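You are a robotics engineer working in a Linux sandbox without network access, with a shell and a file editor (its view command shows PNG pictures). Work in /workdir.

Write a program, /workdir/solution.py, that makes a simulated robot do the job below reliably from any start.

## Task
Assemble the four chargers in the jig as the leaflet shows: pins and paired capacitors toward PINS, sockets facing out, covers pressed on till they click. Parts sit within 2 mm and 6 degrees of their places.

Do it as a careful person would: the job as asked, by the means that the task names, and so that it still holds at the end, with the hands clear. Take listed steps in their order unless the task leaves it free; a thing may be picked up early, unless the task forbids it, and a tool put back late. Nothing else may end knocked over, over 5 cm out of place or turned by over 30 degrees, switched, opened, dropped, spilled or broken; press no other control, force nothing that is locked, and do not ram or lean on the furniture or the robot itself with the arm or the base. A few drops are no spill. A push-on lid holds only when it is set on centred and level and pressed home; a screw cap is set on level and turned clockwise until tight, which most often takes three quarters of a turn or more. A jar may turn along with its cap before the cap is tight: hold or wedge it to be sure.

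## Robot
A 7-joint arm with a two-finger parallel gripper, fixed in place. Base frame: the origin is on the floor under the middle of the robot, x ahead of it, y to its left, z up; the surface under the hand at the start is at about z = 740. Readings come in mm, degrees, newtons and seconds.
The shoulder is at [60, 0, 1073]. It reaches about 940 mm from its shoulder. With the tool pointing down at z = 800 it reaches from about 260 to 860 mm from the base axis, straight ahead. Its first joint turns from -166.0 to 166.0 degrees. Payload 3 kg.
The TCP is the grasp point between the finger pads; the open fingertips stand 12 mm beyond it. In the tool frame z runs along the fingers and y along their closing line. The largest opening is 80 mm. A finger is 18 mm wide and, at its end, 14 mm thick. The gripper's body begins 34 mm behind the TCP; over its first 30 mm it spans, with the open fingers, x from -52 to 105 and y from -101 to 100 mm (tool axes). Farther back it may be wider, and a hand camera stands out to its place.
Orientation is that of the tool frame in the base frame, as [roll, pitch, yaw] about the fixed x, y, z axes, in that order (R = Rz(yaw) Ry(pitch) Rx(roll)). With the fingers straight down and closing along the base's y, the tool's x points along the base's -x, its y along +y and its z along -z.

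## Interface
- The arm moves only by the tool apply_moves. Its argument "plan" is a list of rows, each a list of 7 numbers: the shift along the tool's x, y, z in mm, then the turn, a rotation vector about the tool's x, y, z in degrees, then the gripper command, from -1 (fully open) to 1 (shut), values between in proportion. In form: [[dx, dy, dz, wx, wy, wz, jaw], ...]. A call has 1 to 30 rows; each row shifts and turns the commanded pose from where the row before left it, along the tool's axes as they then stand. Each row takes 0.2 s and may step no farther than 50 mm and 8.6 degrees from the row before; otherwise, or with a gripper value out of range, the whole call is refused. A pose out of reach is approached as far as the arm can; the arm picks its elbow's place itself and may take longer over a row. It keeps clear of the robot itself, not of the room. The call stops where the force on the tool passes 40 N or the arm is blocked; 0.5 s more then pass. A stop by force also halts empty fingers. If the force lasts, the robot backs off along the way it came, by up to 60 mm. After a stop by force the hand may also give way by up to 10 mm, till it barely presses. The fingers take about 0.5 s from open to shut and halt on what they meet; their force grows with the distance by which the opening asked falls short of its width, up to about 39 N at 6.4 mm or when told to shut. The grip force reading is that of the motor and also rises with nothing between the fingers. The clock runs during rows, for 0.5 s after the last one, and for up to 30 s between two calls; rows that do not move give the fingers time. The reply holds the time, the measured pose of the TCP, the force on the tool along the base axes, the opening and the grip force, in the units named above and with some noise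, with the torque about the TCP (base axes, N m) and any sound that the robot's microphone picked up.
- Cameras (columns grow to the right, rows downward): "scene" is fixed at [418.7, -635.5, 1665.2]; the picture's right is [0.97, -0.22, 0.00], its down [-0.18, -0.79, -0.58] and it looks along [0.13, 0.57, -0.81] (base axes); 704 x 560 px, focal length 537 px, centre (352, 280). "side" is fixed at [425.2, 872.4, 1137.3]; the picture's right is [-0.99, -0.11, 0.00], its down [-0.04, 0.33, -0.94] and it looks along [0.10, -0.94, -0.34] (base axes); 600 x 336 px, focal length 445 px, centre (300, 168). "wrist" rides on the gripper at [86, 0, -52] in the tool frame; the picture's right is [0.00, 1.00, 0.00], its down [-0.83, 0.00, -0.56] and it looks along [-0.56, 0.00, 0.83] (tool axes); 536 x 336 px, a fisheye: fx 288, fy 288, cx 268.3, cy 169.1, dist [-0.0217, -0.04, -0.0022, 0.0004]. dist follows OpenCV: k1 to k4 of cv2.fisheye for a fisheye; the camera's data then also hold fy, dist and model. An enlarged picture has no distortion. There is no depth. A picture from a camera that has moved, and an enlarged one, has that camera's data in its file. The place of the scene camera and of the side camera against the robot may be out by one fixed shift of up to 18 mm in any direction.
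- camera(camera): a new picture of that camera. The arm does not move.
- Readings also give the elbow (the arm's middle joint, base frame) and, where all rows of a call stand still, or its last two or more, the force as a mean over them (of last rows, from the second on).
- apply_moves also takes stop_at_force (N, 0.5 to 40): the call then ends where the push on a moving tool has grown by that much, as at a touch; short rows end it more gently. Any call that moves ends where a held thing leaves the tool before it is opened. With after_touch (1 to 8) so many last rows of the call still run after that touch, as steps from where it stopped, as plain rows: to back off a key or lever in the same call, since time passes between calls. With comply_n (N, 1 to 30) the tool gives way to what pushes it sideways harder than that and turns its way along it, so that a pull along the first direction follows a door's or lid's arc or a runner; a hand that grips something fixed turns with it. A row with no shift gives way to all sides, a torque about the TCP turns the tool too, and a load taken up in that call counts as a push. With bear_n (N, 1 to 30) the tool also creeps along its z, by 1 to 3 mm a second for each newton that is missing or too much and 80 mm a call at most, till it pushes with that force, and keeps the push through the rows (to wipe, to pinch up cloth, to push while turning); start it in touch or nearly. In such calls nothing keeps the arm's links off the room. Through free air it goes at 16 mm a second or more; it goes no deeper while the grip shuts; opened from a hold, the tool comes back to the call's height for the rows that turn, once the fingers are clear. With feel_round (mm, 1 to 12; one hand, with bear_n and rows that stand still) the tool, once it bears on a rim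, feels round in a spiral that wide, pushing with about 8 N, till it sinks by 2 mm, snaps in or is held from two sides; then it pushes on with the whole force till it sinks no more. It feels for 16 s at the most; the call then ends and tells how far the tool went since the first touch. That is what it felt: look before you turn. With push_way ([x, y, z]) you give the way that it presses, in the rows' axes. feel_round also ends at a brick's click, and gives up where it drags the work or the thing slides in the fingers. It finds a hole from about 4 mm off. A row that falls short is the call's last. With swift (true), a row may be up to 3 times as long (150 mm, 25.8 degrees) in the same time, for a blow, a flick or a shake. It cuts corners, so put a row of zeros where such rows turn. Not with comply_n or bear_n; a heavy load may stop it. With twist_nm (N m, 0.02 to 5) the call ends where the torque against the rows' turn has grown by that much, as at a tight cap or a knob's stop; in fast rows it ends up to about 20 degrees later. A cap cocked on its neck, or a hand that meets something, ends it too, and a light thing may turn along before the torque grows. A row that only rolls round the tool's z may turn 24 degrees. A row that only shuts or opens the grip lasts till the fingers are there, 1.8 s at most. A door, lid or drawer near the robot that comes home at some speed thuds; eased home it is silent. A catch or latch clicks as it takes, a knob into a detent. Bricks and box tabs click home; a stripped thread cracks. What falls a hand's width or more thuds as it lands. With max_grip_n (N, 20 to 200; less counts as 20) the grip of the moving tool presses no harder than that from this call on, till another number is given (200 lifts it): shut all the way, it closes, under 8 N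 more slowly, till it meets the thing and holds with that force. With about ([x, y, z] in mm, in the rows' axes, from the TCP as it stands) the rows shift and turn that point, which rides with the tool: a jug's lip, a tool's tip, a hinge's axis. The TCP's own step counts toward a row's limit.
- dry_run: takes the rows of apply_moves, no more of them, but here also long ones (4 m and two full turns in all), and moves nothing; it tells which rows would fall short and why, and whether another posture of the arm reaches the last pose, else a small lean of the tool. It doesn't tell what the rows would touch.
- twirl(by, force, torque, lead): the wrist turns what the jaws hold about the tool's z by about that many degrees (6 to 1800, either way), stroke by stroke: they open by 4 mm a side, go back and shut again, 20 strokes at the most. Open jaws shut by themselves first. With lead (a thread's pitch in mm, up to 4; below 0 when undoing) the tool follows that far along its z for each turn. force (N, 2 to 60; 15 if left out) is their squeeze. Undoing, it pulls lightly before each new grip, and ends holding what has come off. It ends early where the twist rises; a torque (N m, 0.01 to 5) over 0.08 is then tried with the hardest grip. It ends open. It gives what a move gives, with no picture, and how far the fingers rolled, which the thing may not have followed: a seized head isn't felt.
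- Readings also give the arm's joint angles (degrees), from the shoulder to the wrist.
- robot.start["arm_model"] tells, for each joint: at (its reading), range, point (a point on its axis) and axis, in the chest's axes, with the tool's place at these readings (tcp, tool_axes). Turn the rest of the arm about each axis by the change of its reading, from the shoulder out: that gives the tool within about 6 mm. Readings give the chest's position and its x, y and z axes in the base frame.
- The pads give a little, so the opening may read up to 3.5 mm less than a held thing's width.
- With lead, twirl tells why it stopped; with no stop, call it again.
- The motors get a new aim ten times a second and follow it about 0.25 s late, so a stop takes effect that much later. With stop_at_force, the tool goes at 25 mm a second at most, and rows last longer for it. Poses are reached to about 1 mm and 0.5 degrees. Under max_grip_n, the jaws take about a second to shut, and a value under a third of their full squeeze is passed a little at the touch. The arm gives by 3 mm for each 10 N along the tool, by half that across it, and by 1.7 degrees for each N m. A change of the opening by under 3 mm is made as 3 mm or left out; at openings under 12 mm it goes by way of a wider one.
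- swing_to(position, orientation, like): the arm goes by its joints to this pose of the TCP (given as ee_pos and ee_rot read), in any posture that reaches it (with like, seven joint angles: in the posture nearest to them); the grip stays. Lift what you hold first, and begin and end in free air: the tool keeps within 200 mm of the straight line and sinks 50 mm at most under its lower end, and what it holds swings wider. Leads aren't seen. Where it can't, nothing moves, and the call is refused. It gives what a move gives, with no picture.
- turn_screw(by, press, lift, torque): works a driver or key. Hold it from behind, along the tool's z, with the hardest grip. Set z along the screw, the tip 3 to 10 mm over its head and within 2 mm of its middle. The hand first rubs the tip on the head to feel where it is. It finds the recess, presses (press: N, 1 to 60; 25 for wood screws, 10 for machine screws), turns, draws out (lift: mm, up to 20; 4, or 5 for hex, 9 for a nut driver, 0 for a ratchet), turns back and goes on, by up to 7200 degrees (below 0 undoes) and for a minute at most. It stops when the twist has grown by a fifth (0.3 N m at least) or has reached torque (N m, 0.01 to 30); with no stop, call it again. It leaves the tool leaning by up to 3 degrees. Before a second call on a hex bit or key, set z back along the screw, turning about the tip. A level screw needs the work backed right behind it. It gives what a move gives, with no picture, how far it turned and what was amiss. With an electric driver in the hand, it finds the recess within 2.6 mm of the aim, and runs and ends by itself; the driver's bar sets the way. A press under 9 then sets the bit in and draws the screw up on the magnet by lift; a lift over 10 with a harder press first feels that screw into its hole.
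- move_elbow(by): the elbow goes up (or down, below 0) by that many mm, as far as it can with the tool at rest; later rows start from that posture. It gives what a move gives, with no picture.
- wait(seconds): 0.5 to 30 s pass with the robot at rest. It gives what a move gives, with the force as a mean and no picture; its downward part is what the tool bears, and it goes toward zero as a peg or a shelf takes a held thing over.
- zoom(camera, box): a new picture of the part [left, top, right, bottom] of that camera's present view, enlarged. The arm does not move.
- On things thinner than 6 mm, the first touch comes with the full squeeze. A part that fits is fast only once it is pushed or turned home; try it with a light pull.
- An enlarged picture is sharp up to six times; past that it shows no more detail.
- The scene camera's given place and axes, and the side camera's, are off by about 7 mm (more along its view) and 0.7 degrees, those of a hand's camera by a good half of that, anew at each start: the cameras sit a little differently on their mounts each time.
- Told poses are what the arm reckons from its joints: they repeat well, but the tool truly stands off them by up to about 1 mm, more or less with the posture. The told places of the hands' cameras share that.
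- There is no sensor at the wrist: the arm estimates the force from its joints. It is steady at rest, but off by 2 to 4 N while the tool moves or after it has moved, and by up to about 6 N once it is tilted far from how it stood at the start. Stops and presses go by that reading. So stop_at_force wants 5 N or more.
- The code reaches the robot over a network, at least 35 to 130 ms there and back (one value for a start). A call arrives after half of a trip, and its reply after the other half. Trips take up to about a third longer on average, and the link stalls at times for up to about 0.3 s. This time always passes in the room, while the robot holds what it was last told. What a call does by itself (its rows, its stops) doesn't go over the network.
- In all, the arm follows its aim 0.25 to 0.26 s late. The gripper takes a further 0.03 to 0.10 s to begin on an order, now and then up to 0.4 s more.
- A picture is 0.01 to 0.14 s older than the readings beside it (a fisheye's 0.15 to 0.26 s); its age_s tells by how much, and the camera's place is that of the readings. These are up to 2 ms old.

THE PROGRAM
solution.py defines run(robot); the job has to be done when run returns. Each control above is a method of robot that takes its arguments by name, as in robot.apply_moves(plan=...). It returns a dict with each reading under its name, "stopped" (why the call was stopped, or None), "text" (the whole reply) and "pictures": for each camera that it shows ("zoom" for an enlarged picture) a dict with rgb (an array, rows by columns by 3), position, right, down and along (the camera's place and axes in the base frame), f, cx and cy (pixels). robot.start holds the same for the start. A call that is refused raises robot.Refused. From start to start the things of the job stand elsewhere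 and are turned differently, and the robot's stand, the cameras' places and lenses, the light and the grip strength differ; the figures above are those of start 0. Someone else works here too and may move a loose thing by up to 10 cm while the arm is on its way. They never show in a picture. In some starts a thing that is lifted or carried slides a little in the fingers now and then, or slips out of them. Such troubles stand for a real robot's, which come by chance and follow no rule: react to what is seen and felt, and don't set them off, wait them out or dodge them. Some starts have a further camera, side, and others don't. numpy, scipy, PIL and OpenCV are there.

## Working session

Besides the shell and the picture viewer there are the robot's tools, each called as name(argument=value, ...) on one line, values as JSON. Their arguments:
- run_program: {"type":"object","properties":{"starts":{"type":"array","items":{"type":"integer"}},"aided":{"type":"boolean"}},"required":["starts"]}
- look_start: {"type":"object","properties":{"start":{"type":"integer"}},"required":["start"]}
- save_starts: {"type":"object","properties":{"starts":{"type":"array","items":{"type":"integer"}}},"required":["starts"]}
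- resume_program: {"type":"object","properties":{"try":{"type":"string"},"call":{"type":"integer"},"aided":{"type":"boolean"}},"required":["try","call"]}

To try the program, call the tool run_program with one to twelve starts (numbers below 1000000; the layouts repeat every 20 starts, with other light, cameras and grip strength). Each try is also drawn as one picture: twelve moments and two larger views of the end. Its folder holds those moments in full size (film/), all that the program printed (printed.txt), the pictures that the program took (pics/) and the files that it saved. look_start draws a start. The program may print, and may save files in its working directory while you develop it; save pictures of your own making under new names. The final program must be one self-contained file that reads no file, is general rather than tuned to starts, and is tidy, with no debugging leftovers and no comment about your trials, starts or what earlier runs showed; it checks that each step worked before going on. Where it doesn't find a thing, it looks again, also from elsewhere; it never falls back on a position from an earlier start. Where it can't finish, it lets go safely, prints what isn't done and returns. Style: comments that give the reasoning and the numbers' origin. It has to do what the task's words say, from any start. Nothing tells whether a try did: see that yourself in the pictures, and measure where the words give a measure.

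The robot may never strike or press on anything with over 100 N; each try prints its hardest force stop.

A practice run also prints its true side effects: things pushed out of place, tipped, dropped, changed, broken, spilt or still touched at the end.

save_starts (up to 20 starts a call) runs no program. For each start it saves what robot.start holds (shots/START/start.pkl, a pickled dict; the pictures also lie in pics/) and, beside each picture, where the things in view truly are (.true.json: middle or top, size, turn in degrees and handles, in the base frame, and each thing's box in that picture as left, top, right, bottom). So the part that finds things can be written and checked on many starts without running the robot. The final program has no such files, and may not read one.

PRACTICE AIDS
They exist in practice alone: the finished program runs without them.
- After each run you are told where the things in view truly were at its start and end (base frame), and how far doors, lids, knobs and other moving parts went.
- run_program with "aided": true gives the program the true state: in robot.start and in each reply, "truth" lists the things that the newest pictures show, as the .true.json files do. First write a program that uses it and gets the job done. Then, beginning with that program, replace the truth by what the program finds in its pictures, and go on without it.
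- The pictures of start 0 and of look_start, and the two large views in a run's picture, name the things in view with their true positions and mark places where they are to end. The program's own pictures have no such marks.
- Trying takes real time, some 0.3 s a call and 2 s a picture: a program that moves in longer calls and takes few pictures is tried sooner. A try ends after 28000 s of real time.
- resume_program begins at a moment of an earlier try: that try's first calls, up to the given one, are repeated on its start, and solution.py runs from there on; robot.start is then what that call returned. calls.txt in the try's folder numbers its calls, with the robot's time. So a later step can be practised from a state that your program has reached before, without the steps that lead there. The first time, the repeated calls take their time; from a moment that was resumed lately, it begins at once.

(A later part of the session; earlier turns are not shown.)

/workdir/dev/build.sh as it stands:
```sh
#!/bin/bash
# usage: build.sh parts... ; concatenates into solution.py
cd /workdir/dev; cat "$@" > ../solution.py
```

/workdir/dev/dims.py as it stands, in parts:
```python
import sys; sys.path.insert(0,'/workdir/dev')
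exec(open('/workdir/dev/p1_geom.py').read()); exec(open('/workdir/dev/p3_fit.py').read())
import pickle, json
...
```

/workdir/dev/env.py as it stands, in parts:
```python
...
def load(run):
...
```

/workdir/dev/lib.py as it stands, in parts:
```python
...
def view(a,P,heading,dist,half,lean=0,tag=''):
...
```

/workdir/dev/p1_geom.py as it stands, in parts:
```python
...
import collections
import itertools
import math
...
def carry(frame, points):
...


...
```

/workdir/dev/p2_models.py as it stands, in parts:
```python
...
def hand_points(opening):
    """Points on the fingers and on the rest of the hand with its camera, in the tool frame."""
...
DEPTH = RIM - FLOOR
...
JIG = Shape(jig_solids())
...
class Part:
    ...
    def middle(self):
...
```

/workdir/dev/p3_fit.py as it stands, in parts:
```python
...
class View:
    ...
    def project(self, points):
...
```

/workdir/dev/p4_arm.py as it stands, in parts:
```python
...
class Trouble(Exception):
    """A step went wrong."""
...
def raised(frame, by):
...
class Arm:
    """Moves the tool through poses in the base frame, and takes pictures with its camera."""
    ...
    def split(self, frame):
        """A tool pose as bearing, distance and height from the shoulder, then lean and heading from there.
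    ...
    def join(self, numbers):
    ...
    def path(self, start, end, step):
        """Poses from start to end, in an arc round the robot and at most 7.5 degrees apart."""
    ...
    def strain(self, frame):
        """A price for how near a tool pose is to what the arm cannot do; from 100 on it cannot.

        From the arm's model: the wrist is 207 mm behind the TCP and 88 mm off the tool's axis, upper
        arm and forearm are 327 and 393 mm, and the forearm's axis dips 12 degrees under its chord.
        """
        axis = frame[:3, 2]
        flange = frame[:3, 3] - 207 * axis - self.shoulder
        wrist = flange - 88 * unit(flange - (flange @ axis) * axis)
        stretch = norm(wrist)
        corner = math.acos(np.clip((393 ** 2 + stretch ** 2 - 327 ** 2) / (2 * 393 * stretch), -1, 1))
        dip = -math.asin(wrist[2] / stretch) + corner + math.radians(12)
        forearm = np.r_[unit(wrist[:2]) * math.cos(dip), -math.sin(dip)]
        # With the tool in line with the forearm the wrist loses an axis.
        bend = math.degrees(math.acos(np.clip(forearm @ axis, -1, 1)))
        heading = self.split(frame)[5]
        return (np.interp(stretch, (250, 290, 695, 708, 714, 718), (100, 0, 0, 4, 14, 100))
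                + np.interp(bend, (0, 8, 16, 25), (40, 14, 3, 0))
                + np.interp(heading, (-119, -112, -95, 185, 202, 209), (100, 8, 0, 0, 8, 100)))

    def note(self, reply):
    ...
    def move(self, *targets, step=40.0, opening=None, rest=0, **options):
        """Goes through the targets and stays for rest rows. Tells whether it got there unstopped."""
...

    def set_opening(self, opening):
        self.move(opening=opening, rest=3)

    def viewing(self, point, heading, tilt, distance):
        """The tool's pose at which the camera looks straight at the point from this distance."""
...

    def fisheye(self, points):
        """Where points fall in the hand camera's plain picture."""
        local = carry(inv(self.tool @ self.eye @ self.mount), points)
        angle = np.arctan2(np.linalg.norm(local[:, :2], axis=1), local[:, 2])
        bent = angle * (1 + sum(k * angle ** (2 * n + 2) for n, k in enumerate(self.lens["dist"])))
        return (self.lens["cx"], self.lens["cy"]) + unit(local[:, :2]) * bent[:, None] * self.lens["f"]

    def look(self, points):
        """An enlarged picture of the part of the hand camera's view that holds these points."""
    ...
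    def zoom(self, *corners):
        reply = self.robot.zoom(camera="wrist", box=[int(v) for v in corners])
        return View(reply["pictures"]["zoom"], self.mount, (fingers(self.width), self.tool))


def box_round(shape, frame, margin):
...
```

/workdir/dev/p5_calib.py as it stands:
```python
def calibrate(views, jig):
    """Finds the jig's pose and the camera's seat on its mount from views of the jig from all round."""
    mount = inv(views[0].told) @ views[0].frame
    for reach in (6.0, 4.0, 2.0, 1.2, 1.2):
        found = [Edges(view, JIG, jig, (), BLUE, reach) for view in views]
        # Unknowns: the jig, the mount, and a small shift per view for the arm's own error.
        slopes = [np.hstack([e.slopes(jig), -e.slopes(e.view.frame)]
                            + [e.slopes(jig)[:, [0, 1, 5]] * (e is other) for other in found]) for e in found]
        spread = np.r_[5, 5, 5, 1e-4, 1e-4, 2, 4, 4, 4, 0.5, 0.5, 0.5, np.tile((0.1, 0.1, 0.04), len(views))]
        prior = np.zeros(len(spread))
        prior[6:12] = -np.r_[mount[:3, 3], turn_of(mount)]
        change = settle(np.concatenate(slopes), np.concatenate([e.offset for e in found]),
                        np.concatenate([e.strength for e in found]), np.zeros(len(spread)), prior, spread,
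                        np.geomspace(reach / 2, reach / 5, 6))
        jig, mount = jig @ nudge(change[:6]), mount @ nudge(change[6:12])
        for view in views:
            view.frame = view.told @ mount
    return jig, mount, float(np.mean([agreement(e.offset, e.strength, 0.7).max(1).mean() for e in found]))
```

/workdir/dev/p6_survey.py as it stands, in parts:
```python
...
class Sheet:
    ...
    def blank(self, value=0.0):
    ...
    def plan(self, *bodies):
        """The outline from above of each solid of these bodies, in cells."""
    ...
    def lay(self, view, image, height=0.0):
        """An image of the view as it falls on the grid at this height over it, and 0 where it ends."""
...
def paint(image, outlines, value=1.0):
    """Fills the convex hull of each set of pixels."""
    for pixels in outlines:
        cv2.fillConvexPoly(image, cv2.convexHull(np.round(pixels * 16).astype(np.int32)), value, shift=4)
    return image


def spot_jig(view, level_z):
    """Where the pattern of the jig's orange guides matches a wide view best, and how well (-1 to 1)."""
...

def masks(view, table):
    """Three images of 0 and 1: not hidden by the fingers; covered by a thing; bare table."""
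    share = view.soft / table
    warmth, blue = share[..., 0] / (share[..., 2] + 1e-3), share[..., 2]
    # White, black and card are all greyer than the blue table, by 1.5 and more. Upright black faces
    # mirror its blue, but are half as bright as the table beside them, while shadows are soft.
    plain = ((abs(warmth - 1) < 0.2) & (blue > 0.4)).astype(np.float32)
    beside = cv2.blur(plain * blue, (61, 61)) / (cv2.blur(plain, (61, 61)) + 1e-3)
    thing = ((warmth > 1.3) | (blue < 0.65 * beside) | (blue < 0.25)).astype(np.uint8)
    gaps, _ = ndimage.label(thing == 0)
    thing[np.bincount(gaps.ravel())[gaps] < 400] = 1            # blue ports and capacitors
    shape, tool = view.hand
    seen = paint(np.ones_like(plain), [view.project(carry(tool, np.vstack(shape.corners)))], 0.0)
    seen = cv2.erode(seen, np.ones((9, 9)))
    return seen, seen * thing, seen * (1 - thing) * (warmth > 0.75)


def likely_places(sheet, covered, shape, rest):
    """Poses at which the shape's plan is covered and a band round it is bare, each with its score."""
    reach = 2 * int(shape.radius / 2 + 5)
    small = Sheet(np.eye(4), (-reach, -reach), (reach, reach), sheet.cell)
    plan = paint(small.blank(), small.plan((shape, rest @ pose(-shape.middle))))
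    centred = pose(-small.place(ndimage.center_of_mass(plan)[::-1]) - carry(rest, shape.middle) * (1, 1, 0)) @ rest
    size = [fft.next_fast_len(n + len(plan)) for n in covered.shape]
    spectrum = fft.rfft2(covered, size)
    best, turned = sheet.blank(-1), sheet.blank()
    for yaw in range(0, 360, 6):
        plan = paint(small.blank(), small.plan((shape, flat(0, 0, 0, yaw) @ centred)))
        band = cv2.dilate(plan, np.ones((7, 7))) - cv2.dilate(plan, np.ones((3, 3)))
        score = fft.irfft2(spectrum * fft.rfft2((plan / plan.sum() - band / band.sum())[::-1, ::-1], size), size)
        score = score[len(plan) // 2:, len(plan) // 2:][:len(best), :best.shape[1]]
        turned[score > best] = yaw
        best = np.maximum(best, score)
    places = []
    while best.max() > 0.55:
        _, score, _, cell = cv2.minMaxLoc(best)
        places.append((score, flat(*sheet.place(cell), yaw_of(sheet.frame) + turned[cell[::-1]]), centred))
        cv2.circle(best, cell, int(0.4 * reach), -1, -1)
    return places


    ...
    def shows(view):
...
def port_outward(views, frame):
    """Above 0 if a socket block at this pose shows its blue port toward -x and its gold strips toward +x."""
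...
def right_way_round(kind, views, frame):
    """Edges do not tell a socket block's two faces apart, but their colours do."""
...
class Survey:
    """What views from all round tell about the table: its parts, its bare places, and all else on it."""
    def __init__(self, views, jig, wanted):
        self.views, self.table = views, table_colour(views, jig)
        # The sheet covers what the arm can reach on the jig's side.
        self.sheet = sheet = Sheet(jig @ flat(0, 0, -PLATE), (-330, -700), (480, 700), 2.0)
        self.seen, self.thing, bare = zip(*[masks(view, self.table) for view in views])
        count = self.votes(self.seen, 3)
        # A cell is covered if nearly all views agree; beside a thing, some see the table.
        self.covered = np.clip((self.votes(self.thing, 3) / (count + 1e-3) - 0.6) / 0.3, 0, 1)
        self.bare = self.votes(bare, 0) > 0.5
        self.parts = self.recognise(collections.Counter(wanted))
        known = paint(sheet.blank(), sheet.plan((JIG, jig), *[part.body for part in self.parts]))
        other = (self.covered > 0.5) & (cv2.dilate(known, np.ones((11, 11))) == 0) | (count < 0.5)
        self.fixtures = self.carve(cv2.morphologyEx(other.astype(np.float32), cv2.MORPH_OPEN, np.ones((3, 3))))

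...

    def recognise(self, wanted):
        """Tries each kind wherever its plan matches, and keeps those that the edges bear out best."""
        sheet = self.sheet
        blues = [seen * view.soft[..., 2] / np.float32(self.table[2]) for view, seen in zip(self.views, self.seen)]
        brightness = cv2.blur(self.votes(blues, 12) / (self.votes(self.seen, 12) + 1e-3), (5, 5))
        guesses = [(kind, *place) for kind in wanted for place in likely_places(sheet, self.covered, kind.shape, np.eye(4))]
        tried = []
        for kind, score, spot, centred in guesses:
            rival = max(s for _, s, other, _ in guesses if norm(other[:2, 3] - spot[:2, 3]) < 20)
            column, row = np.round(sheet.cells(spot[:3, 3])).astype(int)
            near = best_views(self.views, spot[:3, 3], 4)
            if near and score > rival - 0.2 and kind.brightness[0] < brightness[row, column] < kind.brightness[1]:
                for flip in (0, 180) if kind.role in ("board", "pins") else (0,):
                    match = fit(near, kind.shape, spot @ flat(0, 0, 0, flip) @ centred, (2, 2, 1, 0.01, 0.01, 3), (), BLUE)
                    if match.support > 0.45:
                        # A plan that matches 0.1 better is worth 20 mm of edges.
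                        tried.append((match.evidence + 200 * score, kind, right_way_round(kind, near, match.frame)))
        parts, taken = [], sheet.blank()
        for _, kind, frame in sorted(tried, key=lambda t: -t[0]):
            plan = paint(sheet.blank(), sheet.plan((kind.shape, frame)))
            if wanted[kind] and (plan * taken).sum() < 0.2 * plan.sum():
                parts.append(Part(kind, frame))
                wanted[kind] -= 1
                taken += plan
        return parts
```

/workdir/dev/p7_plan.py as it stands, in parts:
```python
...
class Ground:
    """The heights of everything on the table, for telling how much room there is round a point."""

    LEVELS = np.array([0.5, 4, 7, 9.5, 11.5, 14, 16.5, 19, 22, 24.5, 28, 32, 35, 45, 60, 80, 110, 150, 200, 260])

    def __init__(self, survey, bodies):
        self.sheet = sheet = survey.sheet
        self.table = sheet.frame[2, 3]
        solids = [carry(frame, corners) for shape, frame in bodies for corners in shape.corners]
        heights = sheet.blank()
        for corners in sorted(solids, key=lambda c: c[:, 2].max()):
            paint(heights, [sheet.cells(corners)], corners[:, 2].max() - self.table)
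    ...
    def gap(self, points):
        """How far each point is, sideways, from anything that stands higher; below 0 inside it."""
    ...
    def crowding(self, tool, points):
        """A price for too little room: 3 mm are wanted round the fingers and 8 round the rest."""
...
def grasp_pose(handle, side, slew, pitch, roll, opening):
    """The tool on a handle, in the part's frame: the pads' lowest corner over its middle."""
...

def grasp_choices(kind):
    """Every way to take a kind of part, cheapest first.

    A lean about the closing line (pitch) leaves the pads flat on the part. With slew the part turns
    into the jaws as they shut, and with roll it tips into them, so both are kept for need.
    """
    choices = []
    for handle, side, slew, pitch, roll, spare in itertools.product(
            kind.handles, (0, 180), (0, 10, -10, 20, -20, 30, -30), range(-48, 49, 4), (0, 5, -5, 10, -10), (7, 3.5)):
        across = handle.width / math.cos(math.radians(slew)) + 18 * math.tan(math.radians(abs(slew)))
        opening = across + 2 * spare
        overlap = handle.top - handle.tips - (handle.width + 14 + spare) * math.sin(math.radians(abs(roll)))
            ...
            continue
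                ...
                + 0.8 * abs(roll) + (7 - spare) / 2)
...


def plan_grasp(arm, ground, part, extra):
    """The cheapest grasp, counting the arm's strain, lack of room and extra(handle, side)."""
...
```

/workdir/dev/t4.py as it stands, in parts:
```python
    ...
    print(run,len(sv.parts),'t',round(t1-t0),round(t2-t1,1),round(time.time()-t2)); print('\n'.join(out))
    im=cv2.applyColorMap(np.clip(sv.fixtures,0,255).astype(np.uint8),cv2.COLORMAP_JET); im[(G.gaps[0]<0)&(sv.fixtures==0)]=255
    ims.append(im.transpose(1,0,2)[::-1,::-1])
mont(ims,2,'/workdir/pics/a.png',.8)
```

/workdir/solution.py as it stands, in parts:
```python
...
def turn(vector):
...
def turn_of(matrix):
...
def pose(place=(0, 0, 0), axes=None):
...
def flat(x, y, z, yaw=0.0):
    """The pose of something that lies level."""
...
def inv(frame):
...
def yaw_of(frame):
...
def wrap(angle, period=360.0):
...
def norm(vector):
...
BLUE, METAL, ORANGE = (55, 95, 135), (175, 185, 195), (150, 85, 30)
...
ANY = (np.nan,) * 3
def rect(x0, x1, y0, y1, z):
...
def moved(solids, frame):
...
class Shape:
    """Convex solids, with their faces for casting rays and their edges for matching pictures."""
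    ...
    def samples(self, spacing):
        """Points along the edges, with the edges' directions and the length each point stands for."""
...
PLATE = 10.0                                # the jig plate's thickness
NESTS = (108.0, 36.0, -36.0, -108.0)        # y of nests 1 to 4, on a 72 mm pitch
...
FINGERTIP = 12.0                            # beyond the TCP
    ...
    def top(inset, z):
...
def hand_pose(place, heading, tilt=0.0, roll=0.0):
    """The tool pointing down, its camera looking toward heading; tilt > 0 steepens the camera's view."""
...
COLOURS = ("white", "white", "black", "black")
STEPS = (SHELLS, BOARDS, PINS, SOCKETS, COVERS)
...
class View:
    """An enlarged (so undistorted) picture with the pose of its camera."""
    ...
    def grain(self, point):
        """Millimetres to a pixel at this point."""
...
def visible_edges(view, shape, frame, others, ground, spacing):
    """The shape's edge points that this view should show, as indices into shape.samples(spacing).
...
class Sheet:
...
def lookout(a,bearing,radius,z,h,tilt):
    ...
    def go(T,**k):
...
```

```bash
cd /workdir/dev; python - <<'E'
s=open('p6_survey.py').read()
old=s[s.index('def masks(view, table):'):s.index('def likely_places')]
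new='''# Images of 0 and 1: not hidden by the fingers; covered by a thing; bare table; white; the pink pad.
Masks = collections.namedtuple("Masks", "seen thing bare white pink")


def masks(view, table):
    """Sorts a view's pixels by their colour against the table's, which takes out the light and the camera."""
    red, green, blue = np.moveaxis(view.soft / table, 2, 0).astype(np.float32) + 1e-3
    warmth = red / blue
    # White, black and card are all greyer than the blue table, by 1.5 and more. Upright black faces
    # mirror its blue, but are half as bright as the table beside them, while shadows are soft.
    plain = ((abs(warmth - 1) < 0.2) & (blue > 0.4)).astype(np.float32)
    beside = cv2.blur(plain * blue, (61, 61)) / (cv2.blur(plain, (61, 61)) + 1e-3)
    thing = ((warmth > 1.3) | (blue < 0.65 * beside) | (blue < 0.25)).astype(np.uint8)
    gaps, _ = ndimage.label(thing == 0)
    thing[np.bincount(gaps.ravel())[gaps] < 400] = 1            # blue ports and capacitors
    # Of the pale things, white has 1.45 times as much red as green and the pad 1.9 times.
    pale = (warmth > 1.5) & (warmth < 3) & (blue > 0.7)
    shape, tool = view.hand
    seen = paint(np.ones_like(plain), [view.project(carry(tool, np.vstack(shape.corners)))], 0.0)
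    seen = cv2.erode(seen, np.ones((9, 9)))
    return Masks(seen, seen * thing, seen * (1 - thing) * (warmth > 0.75),
                 seen * pale * (red < 1.67 * green), seen * pale * (red > 1.67 * green))


'''
s=s.replace(old,new)
old=s[s.index('        self.seen, self.thing, bare = zip'):s.index('    def recognise')]
new='''        self.masks = Masks(*zip(*[masks(view, self.table) for view in views]))
        self.count = self.votes(self.masks.seen, 3) + 1e-3
        # A cell is covered if nearly all views agree; beside a thing, some see the table.
        self.covered = np.clip((self.votes(self.masks.thing, 3) / self.count - 0.6) / 0.3, 0, 1)
        self.parts = self.recognise(collections.Counter(wanted))
        known = cv2.dilate(paint(sheet.blank(), sheet.plan((JIG, jig), *[p.body for p in self.parts])), np.ones((11, 11)))
        self.top = np.maximum(known, self.votes(self.masks.bare, 0)) > 0.5          # where there is table
        other = (self.covered > 0.5) & (known == 0) | (self.count < 0.5)
        self.fixtures = self.heights(cv2.morphologyEx(other.astype(np.float32), cv2.MORPH_OPEN, np.ones((3, 3))))

    def votes(self, images, height):
        return sum(self.sheet.lay(view, image, height) for view, image in zip(self.views, images))

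    def heights(self, footprints):
        """How high the things that are not parts may stand."""
        # Each reaches at most to where some view looks past it onto the table or the low pad, and
        # none but the leaflet is taller than the bins' 120 mm.
        clear = [cv2.erode(seen - thing + pink * thing, np.ones((5, 5))) for seen, thing, _, _, pink in zip(*self.masks)]
        heights = self.sheet.blank(124)
        for height in (110, 80, 60, 45, 30, 18):
            heights[self.votes(clear, height) > 0.9] = height
        # The pad's tallest component stands 40 mm high.
        heights[paint(self.sheet.blank(), [self.largest(self.masks.pink, footprints)]) * heights > 45] = 45
        # The leaflet leans back from its foot, rising 1.22 mm for each mm.
        paper = paint(self.sheet.blank(), [self.largest(self.masks.white, footprints)])
        rows = paper.any(1)
        foot = ndimage.minimum_filter1d(np.where(rows, paper.argmax(1), paper.shape[1]), 31)
        behind = (np.arange(paper.shape[1]) - foot[:, None]) * self.sheet.cell
        heights = np.where(rows[:, None] & (behind > -6), 1.25 * (behind + 6), heights).astype(np.float32)
        # The bins' rims overhang their feet by 9 mm.
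        heights *= footprints
        return np.maximum(heights, cv2.dilate(heights * (heights == 124), np.ones((9, 9))))

    def largest(self, images, footprints):
        """The cells of the largest patch that most views show in this colour, if it is over 10 cm square."""
        patches, _ = ndimage.label((self.votes(images, 3) / self.count > 0.5) * footprints)
        sizes = np.bincount(patches.ravel(), footprints.ravel() * (patches.ravel() > 0))
        return np.argwhere((patches == sizes.argmax()) & (sizes.max() > 2500))[:, ::-1]

'''
s=s.replace(old,new)
s=s.replace("for view, seen in zip(self.views, self.seen)]","for view, seen in zip(self.views, self.masks.seen)]").replace("self.votes(self.seen, 12)","self.votes(self.masks.seen, 12)")
s=s.replace("""    for pixels in outlines:
        cv2.fillConvexPoly""","""    for pixels in filter(len, outlines):
        cv2.fillConvexPoly""")
open('p6_survey.py','w').write(s)
s=open('p4_arm.py').read()
s=s.replace("(250, 290, 695,","(200, 235, 695,")
open('p4_arm.py','w').write(s)
s=open('p7_plan.py').read()
s=s.replace("45, 60, 80, 110, 150, 200, 260])","40, 45, 50, 55, 60, 70, 80, 95,\n                       110, 124, 150, 180, 220])")
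s=s.replace("def grasp_choices(kind):","@functools.lru_cache(maxsize=None)\ndef grasp_choices(kind):")
open('p7_plan.py','w').write(s)
s=open('p1_geom.py').read()
s=s.replace("import itertools","import functools\nimport itertools")
open('p1_geom.py','w').write(s)
s=open('t4.py').read()
s=s.replace("np.clip(sv.fixtures,0,255)","np.clip(sv.fixtures*1.5,0,255)").replace("'/workdir/pics/a.png',.8","'/workdir/pics/a.png',.7")
open('t4.py','w').write(s)
E
time python t4.py 014_start24 014_start25 014_start27 014_start28 014_start32 014_start34
```

```text
014_start24 20 t 14 0.2 8
   white shell [402.  38.] cost 21 strain 0 crowd 0 h3 side180 slew0 pitch40 roll0 open60
   board [ 636. -552.] cost 3 strain 2 crowd 0 h0 side180 slew0 pitch-8 roll0 open32
   board [ 745. -543.] cost 37 strain 4 crowd 0 h3 side0 slew-20 pitch36 roll-5 open31
   black shell [798. -48.] cost 4 strain 0 crowd 2 h0 side0 slew0 pitch-12 roll0 open60
   black cover [ 734. -455.] cost 5 strain 3 crowd 0 h0 side180 slew0 pitch-12 roll0 open60
  BAD white socket block [ 416. -117.] cost 3 strain 1 crowd 0 h0 side0 slew0 pitch-12 roll0 open48
   black socket block [850. 134.] cost 42 strain 0 crowd 16 h2 side180 slew-10 pitch-24 roll10 open30
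014_start25 20 t 13 0.1 1
   round pin block [808. -56.] cost 14 strain 0 crowd 14 h0 side0 slew0 pitch0 roll0 open48
   round pin block [865. 266.] cost 43 strain 11 crowd 1 h2 side180 slew20 pitch48 roll0 open73
014_start27 20 t 13 0.1 0
   black shell [637. 531.] cost 3 strain 3 crowd 0 h0 side0 slew0 pitch0 roll0 open60
   board [857. 210.] cost 14 strain 0 crowd 0 h1 side0 slew0 pitch-20 roll0 open32
   black cover [809. 393.] cost 16 strain 0 crowd 0 h1 side180 slew0 pitch20 roll0 open60
   black socket block [541. 718.] cost 21 strain 4 crowd 0 h1 side0 slew0 pitch36 roll0 open54
014_start28 20 t 12 0.1 1
   white shell [479.  33.] cost 3 strain 2 crowd 0 h0 side0 slew0 pitch12 roll0 open60
   white cover [ 402. -125.] cost 9 strain 8 crowd 0 h0 side180 slew0 pitch-12 roll0 open60
   black cover [ 746. -418.] cost 3 strain 2 crowd 0 h0 side0 slew0 pitch-12 roll0 open60
   black socket block [ 823. -326.] cost 21 strain 2 crowd 0 h2 side0 slew0 pitch-20 roll5 open27
   round pin block [869. 169.] cost 55 strain 7 crowd 8 h3 side0 slew-30 pitch48 roll0 open74
014_start32 20 t 12 0.1 1
   white shell [425. -58.] cost 6 strain 5 crowd 0 h0 side0 slew0 pitch12 roll0 open60
   flat pin block [ 849. -344.] cost 57 strain 3 crowd 18 h2 side180 slew30 pitch44 roll0 open57
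014_start34 20 t 12 0.1 0
   white shell [243. 846.] cost 19 strain 0 crowd 0 h1 side180 slew0 pitch44 roll0 open60
   black shell [334. 765.] cost 3 strain 2 crowd 0 h0 side180 slew0 pitch-12 roll0 open60
   round pin block [745. 470.] cost 19 strain 0 crowd 0 h3 side0 slew0 pitch20 roll0 open63
real	1m31.645s
user	2m17.471s
sys	0m5.621s
```

View /workdir/pics/a.png

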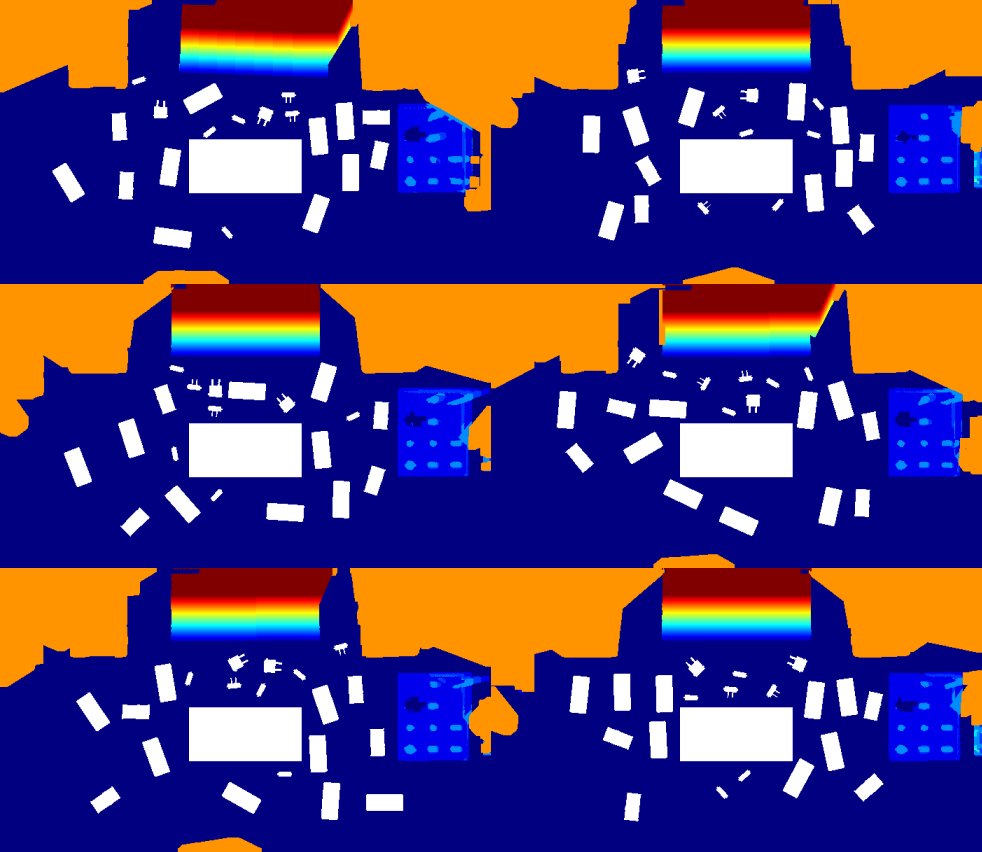

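```bash
cd /workdir/dev; python - <<'E'
s=open('p6_survey.py').read()
s=s.replace("""        other = (self.covered > 0.5) & (known == 0) | (self.count < 0.5)
""","""        # What no view shows counts as taken, but for the strip at the robot's own foot.
        unseen = (self.count < 0.5) & (np.arange(sheet.size[0]) * sheet.cell > 150)
        other = (self.covered > 0.5) & (known == 0) | unseen
""")
s=s.replace("""        paper = paint(self.sheet.blank(), [self.largest(self.masks.white, footprints)])
""","""        paper = cv2.dilate(paint(self.sheet.blank(), [self.largest(self.masks.white, footprints)]), np.ones((9, 1)))
""")
open('p6_survey.py','w').write(s)

s=open('p4_arm.py').read()
s=s.replace('''    def set_opening(self, opening):
        self.move(opening=opening, rest=3)
''','''    def go(self, *targets, **options):
        """A move through free air, where nothing should stop it."""
        if not self.move(*targets, **options):
            raise Trouble("the arm was stopped: %s" % (self.reply["stopped"] or "out of reach"))

    def set_opening(self, opening):
        self.move(opening=opening, rest=3)

    def steer(self, home, heights):
        """Comes down over home by these heights, and gives the aim that brings the tool to home itself.

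        Friction in the joints leaves the tool up to 1 mm off its aim. Taking out 0.6 of that at each
        height closes in on the line without hunting round it.
        """
        aim = home
        for height in heights:
            self.go(raised(aim, height), step=15, rest=1)
            shift = raised(home, height)[:3, 3] - self.tool[:3, 3]
            twist = turn_of(home @ inv(self.tool))
            aim = pose(aim[:3, 3] + 0.6 * shift * (abs(shift) > 0.2), turn(0.6 * twist * (abs(twist) > 0.15)) @ aim[:3, :3])
        return aim
''')
s=s.replace('''    def fisheye(self''','''    def lookout(self, bearing, distance, z, heading, tilt):
        """The tool's pose with the camera at this place round the shoulder; heading counts from the bearing."""
        return self.viewing(carry(flat(*self.shoulder[:2], z, bearing), (distance, 0, 0)), bearing + heading, tilt, 0)

    def fisheye(self''')
s=s.replace('''        return View(reply["pictures"]["zoom"]''','''        self.note(reply)
        return View(reply["pictures"]["zoom"]''')
open('p4_arm.py','w').write(s)

s=open('p5_calib.py').read()
s=s.replace('def calibrate(views, jig):','def calibrate(views, jig, rise):')
s=s.replace('''from views of the jig from all round."""''','''from views of the jig from all round.

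    rise: how far off the jig's height may be.
    """''')
s=s.replace("np.r_[5, 5, 5, 1e-4","np.r_[5, 5, rise, 1e-4")
open('p5_calib.py','w').write(s)
E
cat > p8_job.py <<'E'
# ---------------------------------------------------------------------------
# The job
# ---------------------------------------------------------------------------

TABLE = 740.0       # about; a touch on the jig tells it exactly
SEEN = 0.42         # a shape at its true pose has 0.5 to 0.9 support, at a wrong one under 0.4


class Job:
    def __init__(self, robot):
        self.arm = Arm(robot)
        self.jig = self.survey = None
        self.loose = []                             # the parts on the table
        self.nests = [[] for _ in NESTS]            # the parts in each nest, in the order they went in
        self.held = None                            # the part in the fingers; its frame is in the tool's
        self.grasp = None
        self.failed = collections.Counter()         # ways of gripping that went wrong on the present part

    @property
    def table(self):
        return self.jig[2, 3] - PLATE

    def bodies(self, but=None):
        return [(JIG, self.jig)] + [p.body for p in itertools.chain(*self.nests, self.loose) if p is not but]

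    def around(self, place, but=None):
        """The bodies near enough to hide part of a thing at this place."""
        return [(shape, frame) for shape, frame in self.bodies(but) if norm(frame[:2, 3] - place[:2]) < shape.radius + 80]

    # Finding one's way about

    def find_jig(self):
        arm = self.arm
        ahead = arm.bearing(arm.tool[:3, 3])
        for aside in (0, 30, -30, 60, -60):
            arm.go(arm.lookout(ahead + aside, 440, TABLE + 380, 0, 20), opening=0, rest=2)
            score, jig = spot_jig(arm.zoom(30, 160, 506, 180), TABLE + PLATE)
            # The guides match at 0.9 where the jig is in full view; anything else stays under 0.6.
            if score < 0.6 or arm.strain(arm.viewing(jig[:3, 3], arm.bearing(jig[:3, 3]), 20, 330)) > 20:
                continue
            arm.go(arm.viewing(jig[:3, 3], arm.bearing(jig[:3, 3]), 20, 330), rest=2)
            view = arm.look(box_round(JIG, jig, 30))
            jig = fit([view], JIG, spot_jig(view, TABLE + PLATE)[1], (2, 2, 2, 1e-4, 1e-4, 1), (), BLUE).frame
            views = []
            for heading, tilt in ((180, 0), (90, 0), (0, -10), (-80, 0), (0, 25)):
                arm.go(arm.viewing(jig[:3, 3], arm.bearing(jig[:3, 3]) + heading, tilt, 200), rest=2)
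                views.append(arm.look(carry(jig, rect(-70, 80, -80, 80, 0))))
            jig, _, support = calibrate(views, jig, 5)
            if support > 0.6:
                jig[2, 3] = self.touch_plate(jig)
                self.jig, arm.mount, _ = calibrate(views, jig, 1e-3)
                return
        raise Trouble("the jig was not found")

    def touch_plate(self, jig):
        """The plate's height, felt with shut fingers between nests 2 and 3."""
        arm = self.arm
        on_plate = hand_pose(jig[:3, 3] + (0, 0, FINGERTIP), yaw_of(jig))
        arm.go(raised(on_plate, 60), raised(on_plate, 8), rest=1)
        # Pictures give the height to 2 mm. An aim 4 mm under it presses with 5 to 15 N.
        arm.move(raised(on_plate, -4), step=3, rest=2, stop_at_force=20)
        height = arm.tool[2, 3] - FINGERTIP
        arm.go(raised(on_plate, 200))
        return height

    def look_round(self):
        """Finds all parts that are still to go in, from three arcs of views 300 mm over the table."""
        arm, views = self.arm, []
        if self.survey:
            self.travel(raised(arm.tool, max(0, self.table + 230 - arm.tool[2, 3])))
        ahead = arm.bearing(self.jig[:3, 3])
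        for distance, heading, tilt, bearings in ((380, 0, 20, (-51, -17, 17, 51)), (620, 0, 15, (39, 13, -13, -39)),
                                                  (830, 180, 10, (-40, -20, 0, 20, 40))):
            for bearing in bearings:
                arm.go(arm.lookout(ahead + bearing, distance, self.table + 300, heading, tilt), step=50, opening=0, rest=2)
                views += [arm.zoom(14, 140, 288, 150), arm.zoom(248, 140, 522, 150)]
        self.survey = Survey(views, self.jig, self.missing())
        self.loose = list(self.survey.parts)

    def missing(self):
        return [step[colour] for colour, nest in zip(COLOURS, self.nests) for step in STEPS[len(nest):]]

    def travel(self, target, opening=None):
        """Lifts the hand, takes it over the target by the lowest clear way, and lowers it there."""
        arm, ground = self.arm, Ground(self.survey, self.bodies())
        opening = arm.opening if opening is None else opening
        points = np.vstack(hand_points(arm.width if self.held else max(opening, arm.width)))
        if self.held:
            points = np.vstack([points, carry(self.held.frame, underside(self.held.kind.shape))])
        lift, *rest = plan_route(arm, ground, points, arm.aim, target)
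        # A pose given twice is a pause, which keeps the arm from cutting that corner.
        if lift[2, 3] > arm.aim[2, 3] + 1:
            arm.go(lift, step=15)
        arm.go(*rest, rest[-1], target, step=35 if self.held else 50, opening=opening, rest=2)

    # Picking up and setting down

    def inspect(self, part):
        """Takes a close look at a part on the table; tells whether it is there, and corrects its pose."""
        view = self.arm.look(box_round(*part.body, 12))
        match = fit([view], *part.body, (2.5, 2.5, 0.5, 0.01, 0.01, 3), self.around(part.middle, part), BLUE)
        if match.support > SEEN:
            part.frame = right_way_round(part.kind, [view], match.frame)
        return match.support > SEEN

    def plan(self, part, ground):
        def extra(handle, side):
            # A little for turning the hand, so that a second plan keeps to the first where it can.
            turning = abs(wrap(yaw_of(part.frame) + handle.angle + side + 180 - yaw_of(self.arm.tool)))
            return turning / 200 + 8 * self.failed[part.kind, handle, side]

        return plan_grasp(self.arm, ground, part, extra)

    def easiest(self, kind):
        ground = Ground(self.survey, self.bodies())
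        plans = [(self.plan(part, ground), part) for part in self.loose if part.kind is kind]
        plans = [(grasp.cost, part) for grasp, part in plans if grasp]
        if not plans:
            raise Trouble("no %s can be seen and reached" % kind.name)
        return min(plans, key=lambda plan: plan[0])[1]

    def pick_up(self, part):
        arm, looked = self.arm, None
        for _ in range(4):
            grasp = self.plan(part, Ground(self.survey, self.bodies()))
            if grasp is None:
                raise Trouble("the %s cannot be reached" % part.kind.name)
            if looked is not None and norm((inv(looked) @ grasp.tool)[:3, 3]) < 12 and norm(turn_of(inv(looked) @ grasp.tool)) < 15:
                break
            self.travel(raised(grasp.tool, 45), grasp.opening)
            looked = grasp.tool
            if not self.inspect(part):
                raise Trouble("the %s is not where it was" % part.kind.name)
        self.grasp = grasp
        self.failed[part.kind, grasp.handle, grasp.side] += 1
        arm.opening = grasp.opening
        aim = arm.steer(grasp.tool, (32, 22))
        if not arm.move(aim, step=5, rest=1, stop_at_force=9) and arm.tool[2, 3] > grasp.tool[2, 3] + 2:
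            raise Trouble("the fingers met something on the way to the %s" % part.kind.name)
        arm.set_opening(0)
        # The pads give, so the opening reads up to 3.5 mm less than the width held.
        if not grasp.handle.width - 4 < arm.width < grasp.opening - 3:
            raise Trouble("the fingers missed the %s" % part.kind.name)
        self.loose.remove(part)
        # Shutting centres the part between the pads and turns it square to them.
        square = grasp_pose(grasp.handle, grasp.side, 0, grasp.pitch, 0, grasp.opening)
        self.held = Part(part.kind, pose((inv(arm.tool) @ grasp.tool)[:3, 3] * (1, 0, 1)) @ inv(square))

    def see_hold(self, view, spread):
        """Measures how the part lies in the fingers; spread is in the tool's axes. Tells whether it shows."""
        shape = Shape(moved(self.held.kind.shape.solids, self.held.frame))
        tool = self.arm.tool
        match = fit([view], shape, tool, spread)
        if match.support > SEEN:
            self.held.frame = inv(tool) @ match.frame @ self.held.frame
        return match.support > SEEN

    def let_go(self):
        """Opens just enough, and gives the part as it then lies."""
        arm = self.arm
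        part = Part(self.held.kind, arm.tool @ self.held.frame)
        self.held = None
        arm.set_opening(min(80, arm.width + 8))
        return part

    def set_down(self):
        """Lays the held part on a bare place where its first handle can be taken."""
        arm = self.arm
        place = plan_place(arm, Ground(self.survey, self.bodies()), self.survey.top, self.held)
        tool = place @ inv(self.held.frame)
        self.travel(raised(tool, 30))
        arm.move(raised(tool, -2), step=5, rest=1, stop_at_force=7)
        part = Part(self.let_go().kind, place)
        self.loose.append(part)
        arm.go(raised(arm.aim, 45), step=15, rest=2)
        return part

    # Putting in

    def seat(self, kind, nest):
        """Where a part of this kind belongs."""
        return (self.nests[nest][0].frame if self.nests[nest] else self.jig @ flat(0, NESTS[nest], 0)) @ kind.seat

    def fit_for_seating(self):
        """Whether the part can go in as it is held: nearly upright, with the fingertips over the shell's rim."""
        kind, tool = self.held.kind, inv(self.held.frame)
        tips = carry(tool, hand_points(self.arm.width)[0])[:, 2].min()
        lowest = {"shell": 0.5, "cover": 0.5}.get(kind.role, DEPTH - 0.7)
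        return (self.grasp.handle is kind.handles[0] and tips > lowest and tool[2, 2] < -math.cos(math.radians(18))
                and abs(tool[0, 3] - self.grasp.handle.x) < 12)

    def line_up(self, nest, spread):
        """Looks at the held part over its nest, and gives the tool's pose at which the part is home."""
        arm, kind = self.arm, self.held.kind
        view = arm.look(np.vstack([box_round(kind.shape, arm.tool @ self.held.frame, 6),
                                   box_round(kind.shape, self.seat(kind, nest), 10)]))
        if not self.see_hold(view, spread):
            raise Trouble("the %s does not show in the fingers" % kind.name)
        held = (kind.shape, arm.tool @ self.held.frame)
        if kind.role == "socket" and port_outward([view], held[1]) < 0:
            self.held.frame = self.held.frame @ flat(0, 0, 0, 180)
        # Jig, shell and held part are measured in the same picture, so the camera's errors cancel.
        others = self.around(held[1][:3, 3])[1:] + [held]
        jig = fit([view], JIG, self.jig, (1, 1, 0.5, 0.01, 0.01, 0.3), others, BLUE)
        error = jig.frame @ inv(self.jig) if jig.support > SEEN else np.eye(4)
        if self.nests[nest]:
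            shell = self.nests[nest][0]
            others = [(shape, error @ frame) for shape, frame in self.around(shell.middle, shell)] + [held]
            match = fit([view], shell.kind.shape, error @ shell.frame, (0.5, 0.5, 0.2, 0.01, 0.01, 0.4), others)
            if match.support > SEEN:
                shell.frame = inv(error) @ match.frame
        return error @ self.seat(kind, nest) @ inv(self.held.frame)

    def put_in(self, nest):
        """Seats the held part. Tells whether it could; if not, the part has to be taken anew."""
        arm, kind = self.arm, self.held.kind
        if kind.either_way and self.held.frame[0, 0] > 0:
            self.held.frame = self.held.frame @ flat(0, 0, 0, 180)
        home = self.seat(kind, nest) @ inv(self.held.frame)
        for attempt in range(3):
            for _ in range(3):
                self.travel(raised(home, kind.entry + 22))
                before, home = home, self.line_up(nest, (2.5, 0.6, 2.5, 0.5, 4, 1))
                if norm(turn_of(inv(before) @ home)) < 30:
                    break
            if not self.fit_for_seating():
                return False
            arm.go(raised(home, kind.entry + 7), step=15, rest=2)
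            home = self.line_up(nest, (1, 0.5, 1, 0.5, 1.5, 0.7))
            aim = arm.steer(home, kind.entry + np.array((5.5, 4, 2.5, 1.2)))
            if self.lower(home, aim, feel=attempt > 0) and (kind.role != "cover" or self.press(aim)):
                return True
            arm.go(raised(arm.aim, kind.entry + 12), step=5)
        return False

    def lower(self, home, aim, feel):
        """Lowers the part into its place by small steps, and tells whether it went all the way."""
        arm, kind = self.arm, self.held.kind
        for height in (kind.entry - 2, kind.entry - 4.5, 3, -1.2):
            if kind.role == "cover":
                height = max(height, 2)
            arm.move(raised(aim, height), step=1.5, rest=1, stop_at_force=14)
            # The arm gives by 0.4 mm a newton, so a tool that stays behind its aim rests on something.
            if arm.tool[2, 3] - home[2, 3] > max(height, 0) + 1.6:
                if not feel:
                    return False
                arm.move(rest=2, bear_n=10, feel_round=3)
                arm.aim = arm.tool
                return arm.tool[2, 3] - home[2, 3] < (3 if kind.role == "cover" else 1.2)
        return True

    def press(self, aim):
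        """Presses a cover till it clicks: that takes 22 N, or an aim 9 mm too deep; the arm stops at 40 N."""
        arm = self.arm
        arm.sounds = ""
        for depth in (10.5, 13):
            if "snap" not in arm.sounds:
                arm.move(raised(aim, -depth), step=1.5, rest=2)
        return "snap" in arm.sounds

    def release(self, nest):
        """Takes the load off, lets go, and looks whether the part sits as it should."""
        arm = self.arm
        arm.move(pose((*arm.aim[:2, 3], arm.tool[2, 3] - 0.3), arm.aim[:3, :3]), step=4, rest=1)
        kind = self.let_go().kind
        arm.go(raised(arm.aim, 45), step=15, rest=2)
        seat = self.seat(kind, nest)
        view = arm.look(box_round(kind.shape, seat, 12))
        match = fit([view], kind.shape, seat, (1, 1, 0.7, 1, 1, 1), self.around(seat[:3, 3]))
        off = inv(seat) @ match.frame
        if match.support < SEEN or norm(off[:3, 3]) > 1.7 or norm(turn_of(off)) > 4:
            raise Trouble("the %s does not sit in its place" % kind.name)
        self.nests[nest].append(Part(kind, seat))

    def add(self, kind, nest):
        """Fetches a part of this kind and seats it, by way of the table where the first grip will not do."""
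        part = self.easiest(kind)
        for _ in range(4):
            self.pick_up(part)
            if self.fit_for_seating() and self.put_in(nest):
                return self.release(nest)
            part = self.set_down()
        raise Trouble("the %s would not go in" % kind.name)

    def recover(self):
        """Empties the hand and takes a new look at everything."""
        arm = self.arm
        arm.move(raised(arm.aim, 15), step=5, rest=1)
        if self.held and arm.width > 4:
            self.set_down()
        self.held = None
        if arm.opening == 0 and arm.width > 4:
            arm.set_opening(min(80, arm.width + 12))
        self.look_round()

    def work(self):
        self.find_jig()
        self.look_round()
        for number, step in enumerate(STEPS):
            for nest, colour in enumerate(COLOURS):
                self.failed.clear()
                for _ in range(4):
                    if len(self.nests[nest]) != number:
                        break
                    try:
                        self.add(step[colour], nest)
                    except Trouble as trouble:
                        print("Nest %d: %s." % (nest + 1, trouble))
                        self.recover()


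def run(robot):
    job = Job(robot)
    job.work()
    job.arm.move(raised(job.arm.aim, 150))
    print("not done:", [k.name for k in job.missing()])
E
python - <<'E'
s=open('/workdir/dev/p7_plan.py').read()
s+='''def underside(shape):
    """Points under the box round a shape, 15 mm apart at most."""
    xs, ys = [np.linspace(a, b, 2 + int((b - a) / 15)) for a, b in zip(shape.low[:2], shape.high[:2])]
    return np.array([(x, y, shape.low[2]) for x in xs for y in ys])


def plan_route(arm, ground, points, start, end):
    """Poses from over start to over end, for a hand whose outline is these points in the tool frame.

    The way is as low as 12 mm of room allows, so that a part that slips has not far to fall. Near
    tall things or at full stretch it leads by way of places nearer the robot, where the hand can turn.
    """
    def over(frame, height):
        return raised(frame, max(0, ground.table + height - carry(frame, points)[:, 2].min()))

    def drawn_in(frame, distance, lean, height):
        numbers = arm.split(frame)
        numbers[1] = min(numbers[1], distance)
        numbers[3:5] *= lean
        return over(arm.join(numbers), height)

    best = (np.inf, None)
    ways = itertools.product((33, 48, 62, 90, 140, 200), (900, 720, 640, 540), (1, 0))
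    for cost, height, distance, lean in sorted((h / 15 + (900 - d) / 150 + 1 - l, h, d, l) for h, d, l in ways):
        if cost >= best[0]:
            break
        route = [over(start, height), drawn_in(start, distance, lean, height),
                 drawn_in(end, distance, lean, height), over(end, height)]
        poses = [p for a, b in zip(route, route[1:]) for p in arm.path(a, b, 15)]
        room = np.array([ground.gap(carry(raised(p, -12), points)).min() for p in poses])
        cost += np.interp(room, (-20, 0, 12), (100, 10, 0)).sum() / 3 + max(map(arm.strain, poses))
        if cost < best[0]:
            best = cost, route
    return best[1]


def plan_place(arm, ground, top, held):
    """A pose on the table for the held part, with room for this grip and for one on its first handle."""
    kind, sheet = held.kind, ground.sheet
    room = np.minimum(ground.gaps[0], cv2.distanceTransform(top.astype(np.uint8), cv2.DIST_L2, 5) * sheet.cell)
    room -= kind.shape.radius
    opening = kind.handles[0].width + 14
    retakes = [grasp_pose(kind.handles[0], side, 0, 0, 0, opening) for side in (0, 180)]
    spots = []
    for row, column in itertools.product(range(0, room.shape[0], 8), range(0, room.shape[1], 8)):
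        spot = sheet.place((column, row))
        # 30 mm round the part let the fingers down; it is kept off the ends of the arm's reach.
        cost = (np.interp(room[row, column], (0, 15, 30), (200, 15, 0)) + norm(spot[:2] - arm.tool[:2, 3]) / 100
                + np.interp(norm(spot[:2] - arm.shoulder[:2]), (280, 380, 660, 760), (100, 0, 0, 100)))
        spots.append((cost, spot))
    best = (np.inf, None)
    for cost, spot in sorted(spots, key=lambda s: s[0])[:60]:
        for yaw in range(0, 360, 20) if cost < best[0] else ():
            place = flat(*spot, yaw) @ pose(-kind.shape.middle * (1, 1, 0))
            tool = place @ inv(held.frame)
            total = (cost + arm.strain(tool) + ground.crowding(tool, hand_points(arm.width + 8))
                     + abs(arm.split(tool)[5] - arm.split(arm.tool)[5]) / 100
                     + min(arm.strain(place @ g) + ground.crowding(place @ g, hand_points(opening)) for g in retakes))
            if total < best[0]:
                best = total, place
    return best[1]


'''
open('/workdir/dev/p7_plan.py','w').write(s)
E
cat > zdbg.py <<'E'


# ---- development hooks (not part of the final program) ----
import pickle as _pk, sys as _sys, time as _time
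np.set_printoptions(suppress=True,precision=2,linewidth=200)
_N=[0]; _JOB=[None]; _CALL=[0]
def f6(F): return ' '.join('%.1f'%v for v in np.r_[F[:3,3],turn_of(F)])
def _log(*a):
    print('[%d %.0f]'%(_CALL[0],_JOB[0].arm.reply['time']),*a,file=_LOG,flush=True)
_LOG=None
def _draw(view,shape,frame,others,ground):
    im=view.rgb[...,::-1].copy(); sp=max(.5,3*view.grain(carry(frame,shape.middle)))
    i,_,_=visible_edges(view,shape,frame,others,ground,sp)
    for u,v in view.project(carry(frame,shape.samples(sp)[0][i])): im[int(round(v)),int(round(u))]=(0,255,0)
    return im
def _plain(v): return dict(rgb=cv2.imencode('.png',v.rgb)[1],f=v.f,centre=v.centre,told=v.told,tool=v.hand[1],width=getattr(v,'width',0))
_fit=fit
def fit(views,shape,frame,spread,others=(),ground=ANY):
    m=_fit(views,shape,frame,spread,others,ground); who=_sys._getframe(1).f_code.co_name
    if who not in('recognise','<listcomp>') and len(views)==1:
        _N[0]+=1; tag=who+('_jig' if shape is JIG else '')
        _log('   fit',_N[0],tag,'%.2f'%m.support,'|',f6(inv(frame)@m.frame))
        if shape is not JIG or m.support<.5: cv2.imwrite('f%03d_%s.jpg'%(_N[0],tag),_draw(views[0],shape,m.frame,others,ground))
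        _pk.dump(dict(view=_plain(views[0]),mount=_JOB[0].arm.mount,solids=shape.solids,frame=frame,spread=spread,others=[(s.solids,f) for s,f in others],ground=ground),open('f%03d.pkl'%_N[0],'wb')) if m.support<.55 else 0
    return m
def _wrap(cls,name,after=None,before=None):
    f=getattr(cls,name)
    def g(self,*a,**k):
        if before: before(self,*a,**k)
        r=f(self,*a,**k)
        if after: after(self,r,*a,**k)
        return r
    setattr(cls,name,g)
def _init(self,r,robot):
    global _LOG
    _JOB[0]=self; _LOG=open('log.txt','w')
_wrap(Job,'__init__',_init)
def _note(self,reply):
    _CALL[0]+=1
    if reply.get('stopped') or 'out of reach' in reply['text'] or reply.get('heard'): _log('  !',reply.get('stopped'),reply.get('heard'),reply['force'],reply['width'],'REACH' if 'out of reach' in reply['text'] else '')
_wrap(Arm,'note',before=_note)
def _moved(self,r,*t,**k):
    e=inv(self.aim)@self.tool; who=_sys._getframe(2).f_code.co_name
    if who in('lower','press','touch_plate','set_down') or norm(e[:3,3])>2.5 or norm(turn_of(e))>1.5: _log('    mv',who,'z %.1f'%self.tool[2,3],'err',(self.tool[:3,3]-self.aim[:3,3]).round(1),'%.1f'%norm(turn_of(e)),'F',self.reply['force'],self.width)
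_wrap(Arm,'move',_moved)
_wrap(Arm,'zoom',lambda s,v,*a:setattr(v,'width',s.width))
_wrap(Arm,'steer',lambda s,r,home,h:_log('   steered',(s.tool[:3,3]-raised(home,h[-1])[:3,3]).round(2),turn_of(s.tool@inv(home)).round(2)))
_wrap(Job,'find_jig',lambda s,r:_log('jig',f6(s.jig),'mount',f6(s.arm.mount)))
_S=[0]
def _sv(s,r):
    _S[0]+=1
    _log('survey',len(s.loose),'of',len(s.missing()),[k.name for k in (collections.Counter(s.missing())-collections.Counter(p.kind for p in s.loose)).elements()])
    _pk.dump(dict(jig=s.jig,mount=s.arm.mount,survey=[_plain(v) for v in s.survey.views],nests=[[(p.kind.name,p.frame) for p in n] for n in s.nests]),open('survey%d.pkl'%_S[0],'wb'))
_wrap(Job,'look_round',_sv)
_wrap(Job,'add',before=lambda s,k,n:_log('== ',k.name,n+1))
def _pick(s,r,p):
    g=s.grasp; _log(' picked',p.middle[:2].round(),'cost %.0f h%d side%d slew%d pitch%d roll%d'%(g.cost,p.kind.handles.index(g.handle),g.side,g.slew,g.pitch,g.roll),'w',s.arm.width,'err',f6(inv(g.tool)@s.arm.tool))
_wrap(Job,'pick_up',_pick)
_wrap(Job,'set_down',lambda s,r:_log(' SET DOWN',f6(r.frame)))
_wrap(Job,'lower',lambda s,r,home,*a,**k:_log(' lowered' if r else ' JAMMED',(s.arm.tool[:3,3]-home[:3,3]).round(1)))
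_wrap(Job,'recover',before=lambda s:_log('RECOVER',_sys.exc_info()[1]))
E
./build.sh p[1-8]_*.py zdbg.py; python -c "import ast;ast.parse(open('/workdir/solution.py').read())"; python - <<'E'
import pickle
s=pickle.load(open('/workdir/shots/0/start.pkl','rb')); print(s.keys())
E
```

```text
dict_keys(['stopped', 'text', 'time', 'ee_pos', 'ee_rot', 'force', 'wrist_torque', 'width', 'finger_force', 'joint angles', 'elbow', 'chest position', 'chest axes', 'pictures', 'arm_model'])
```

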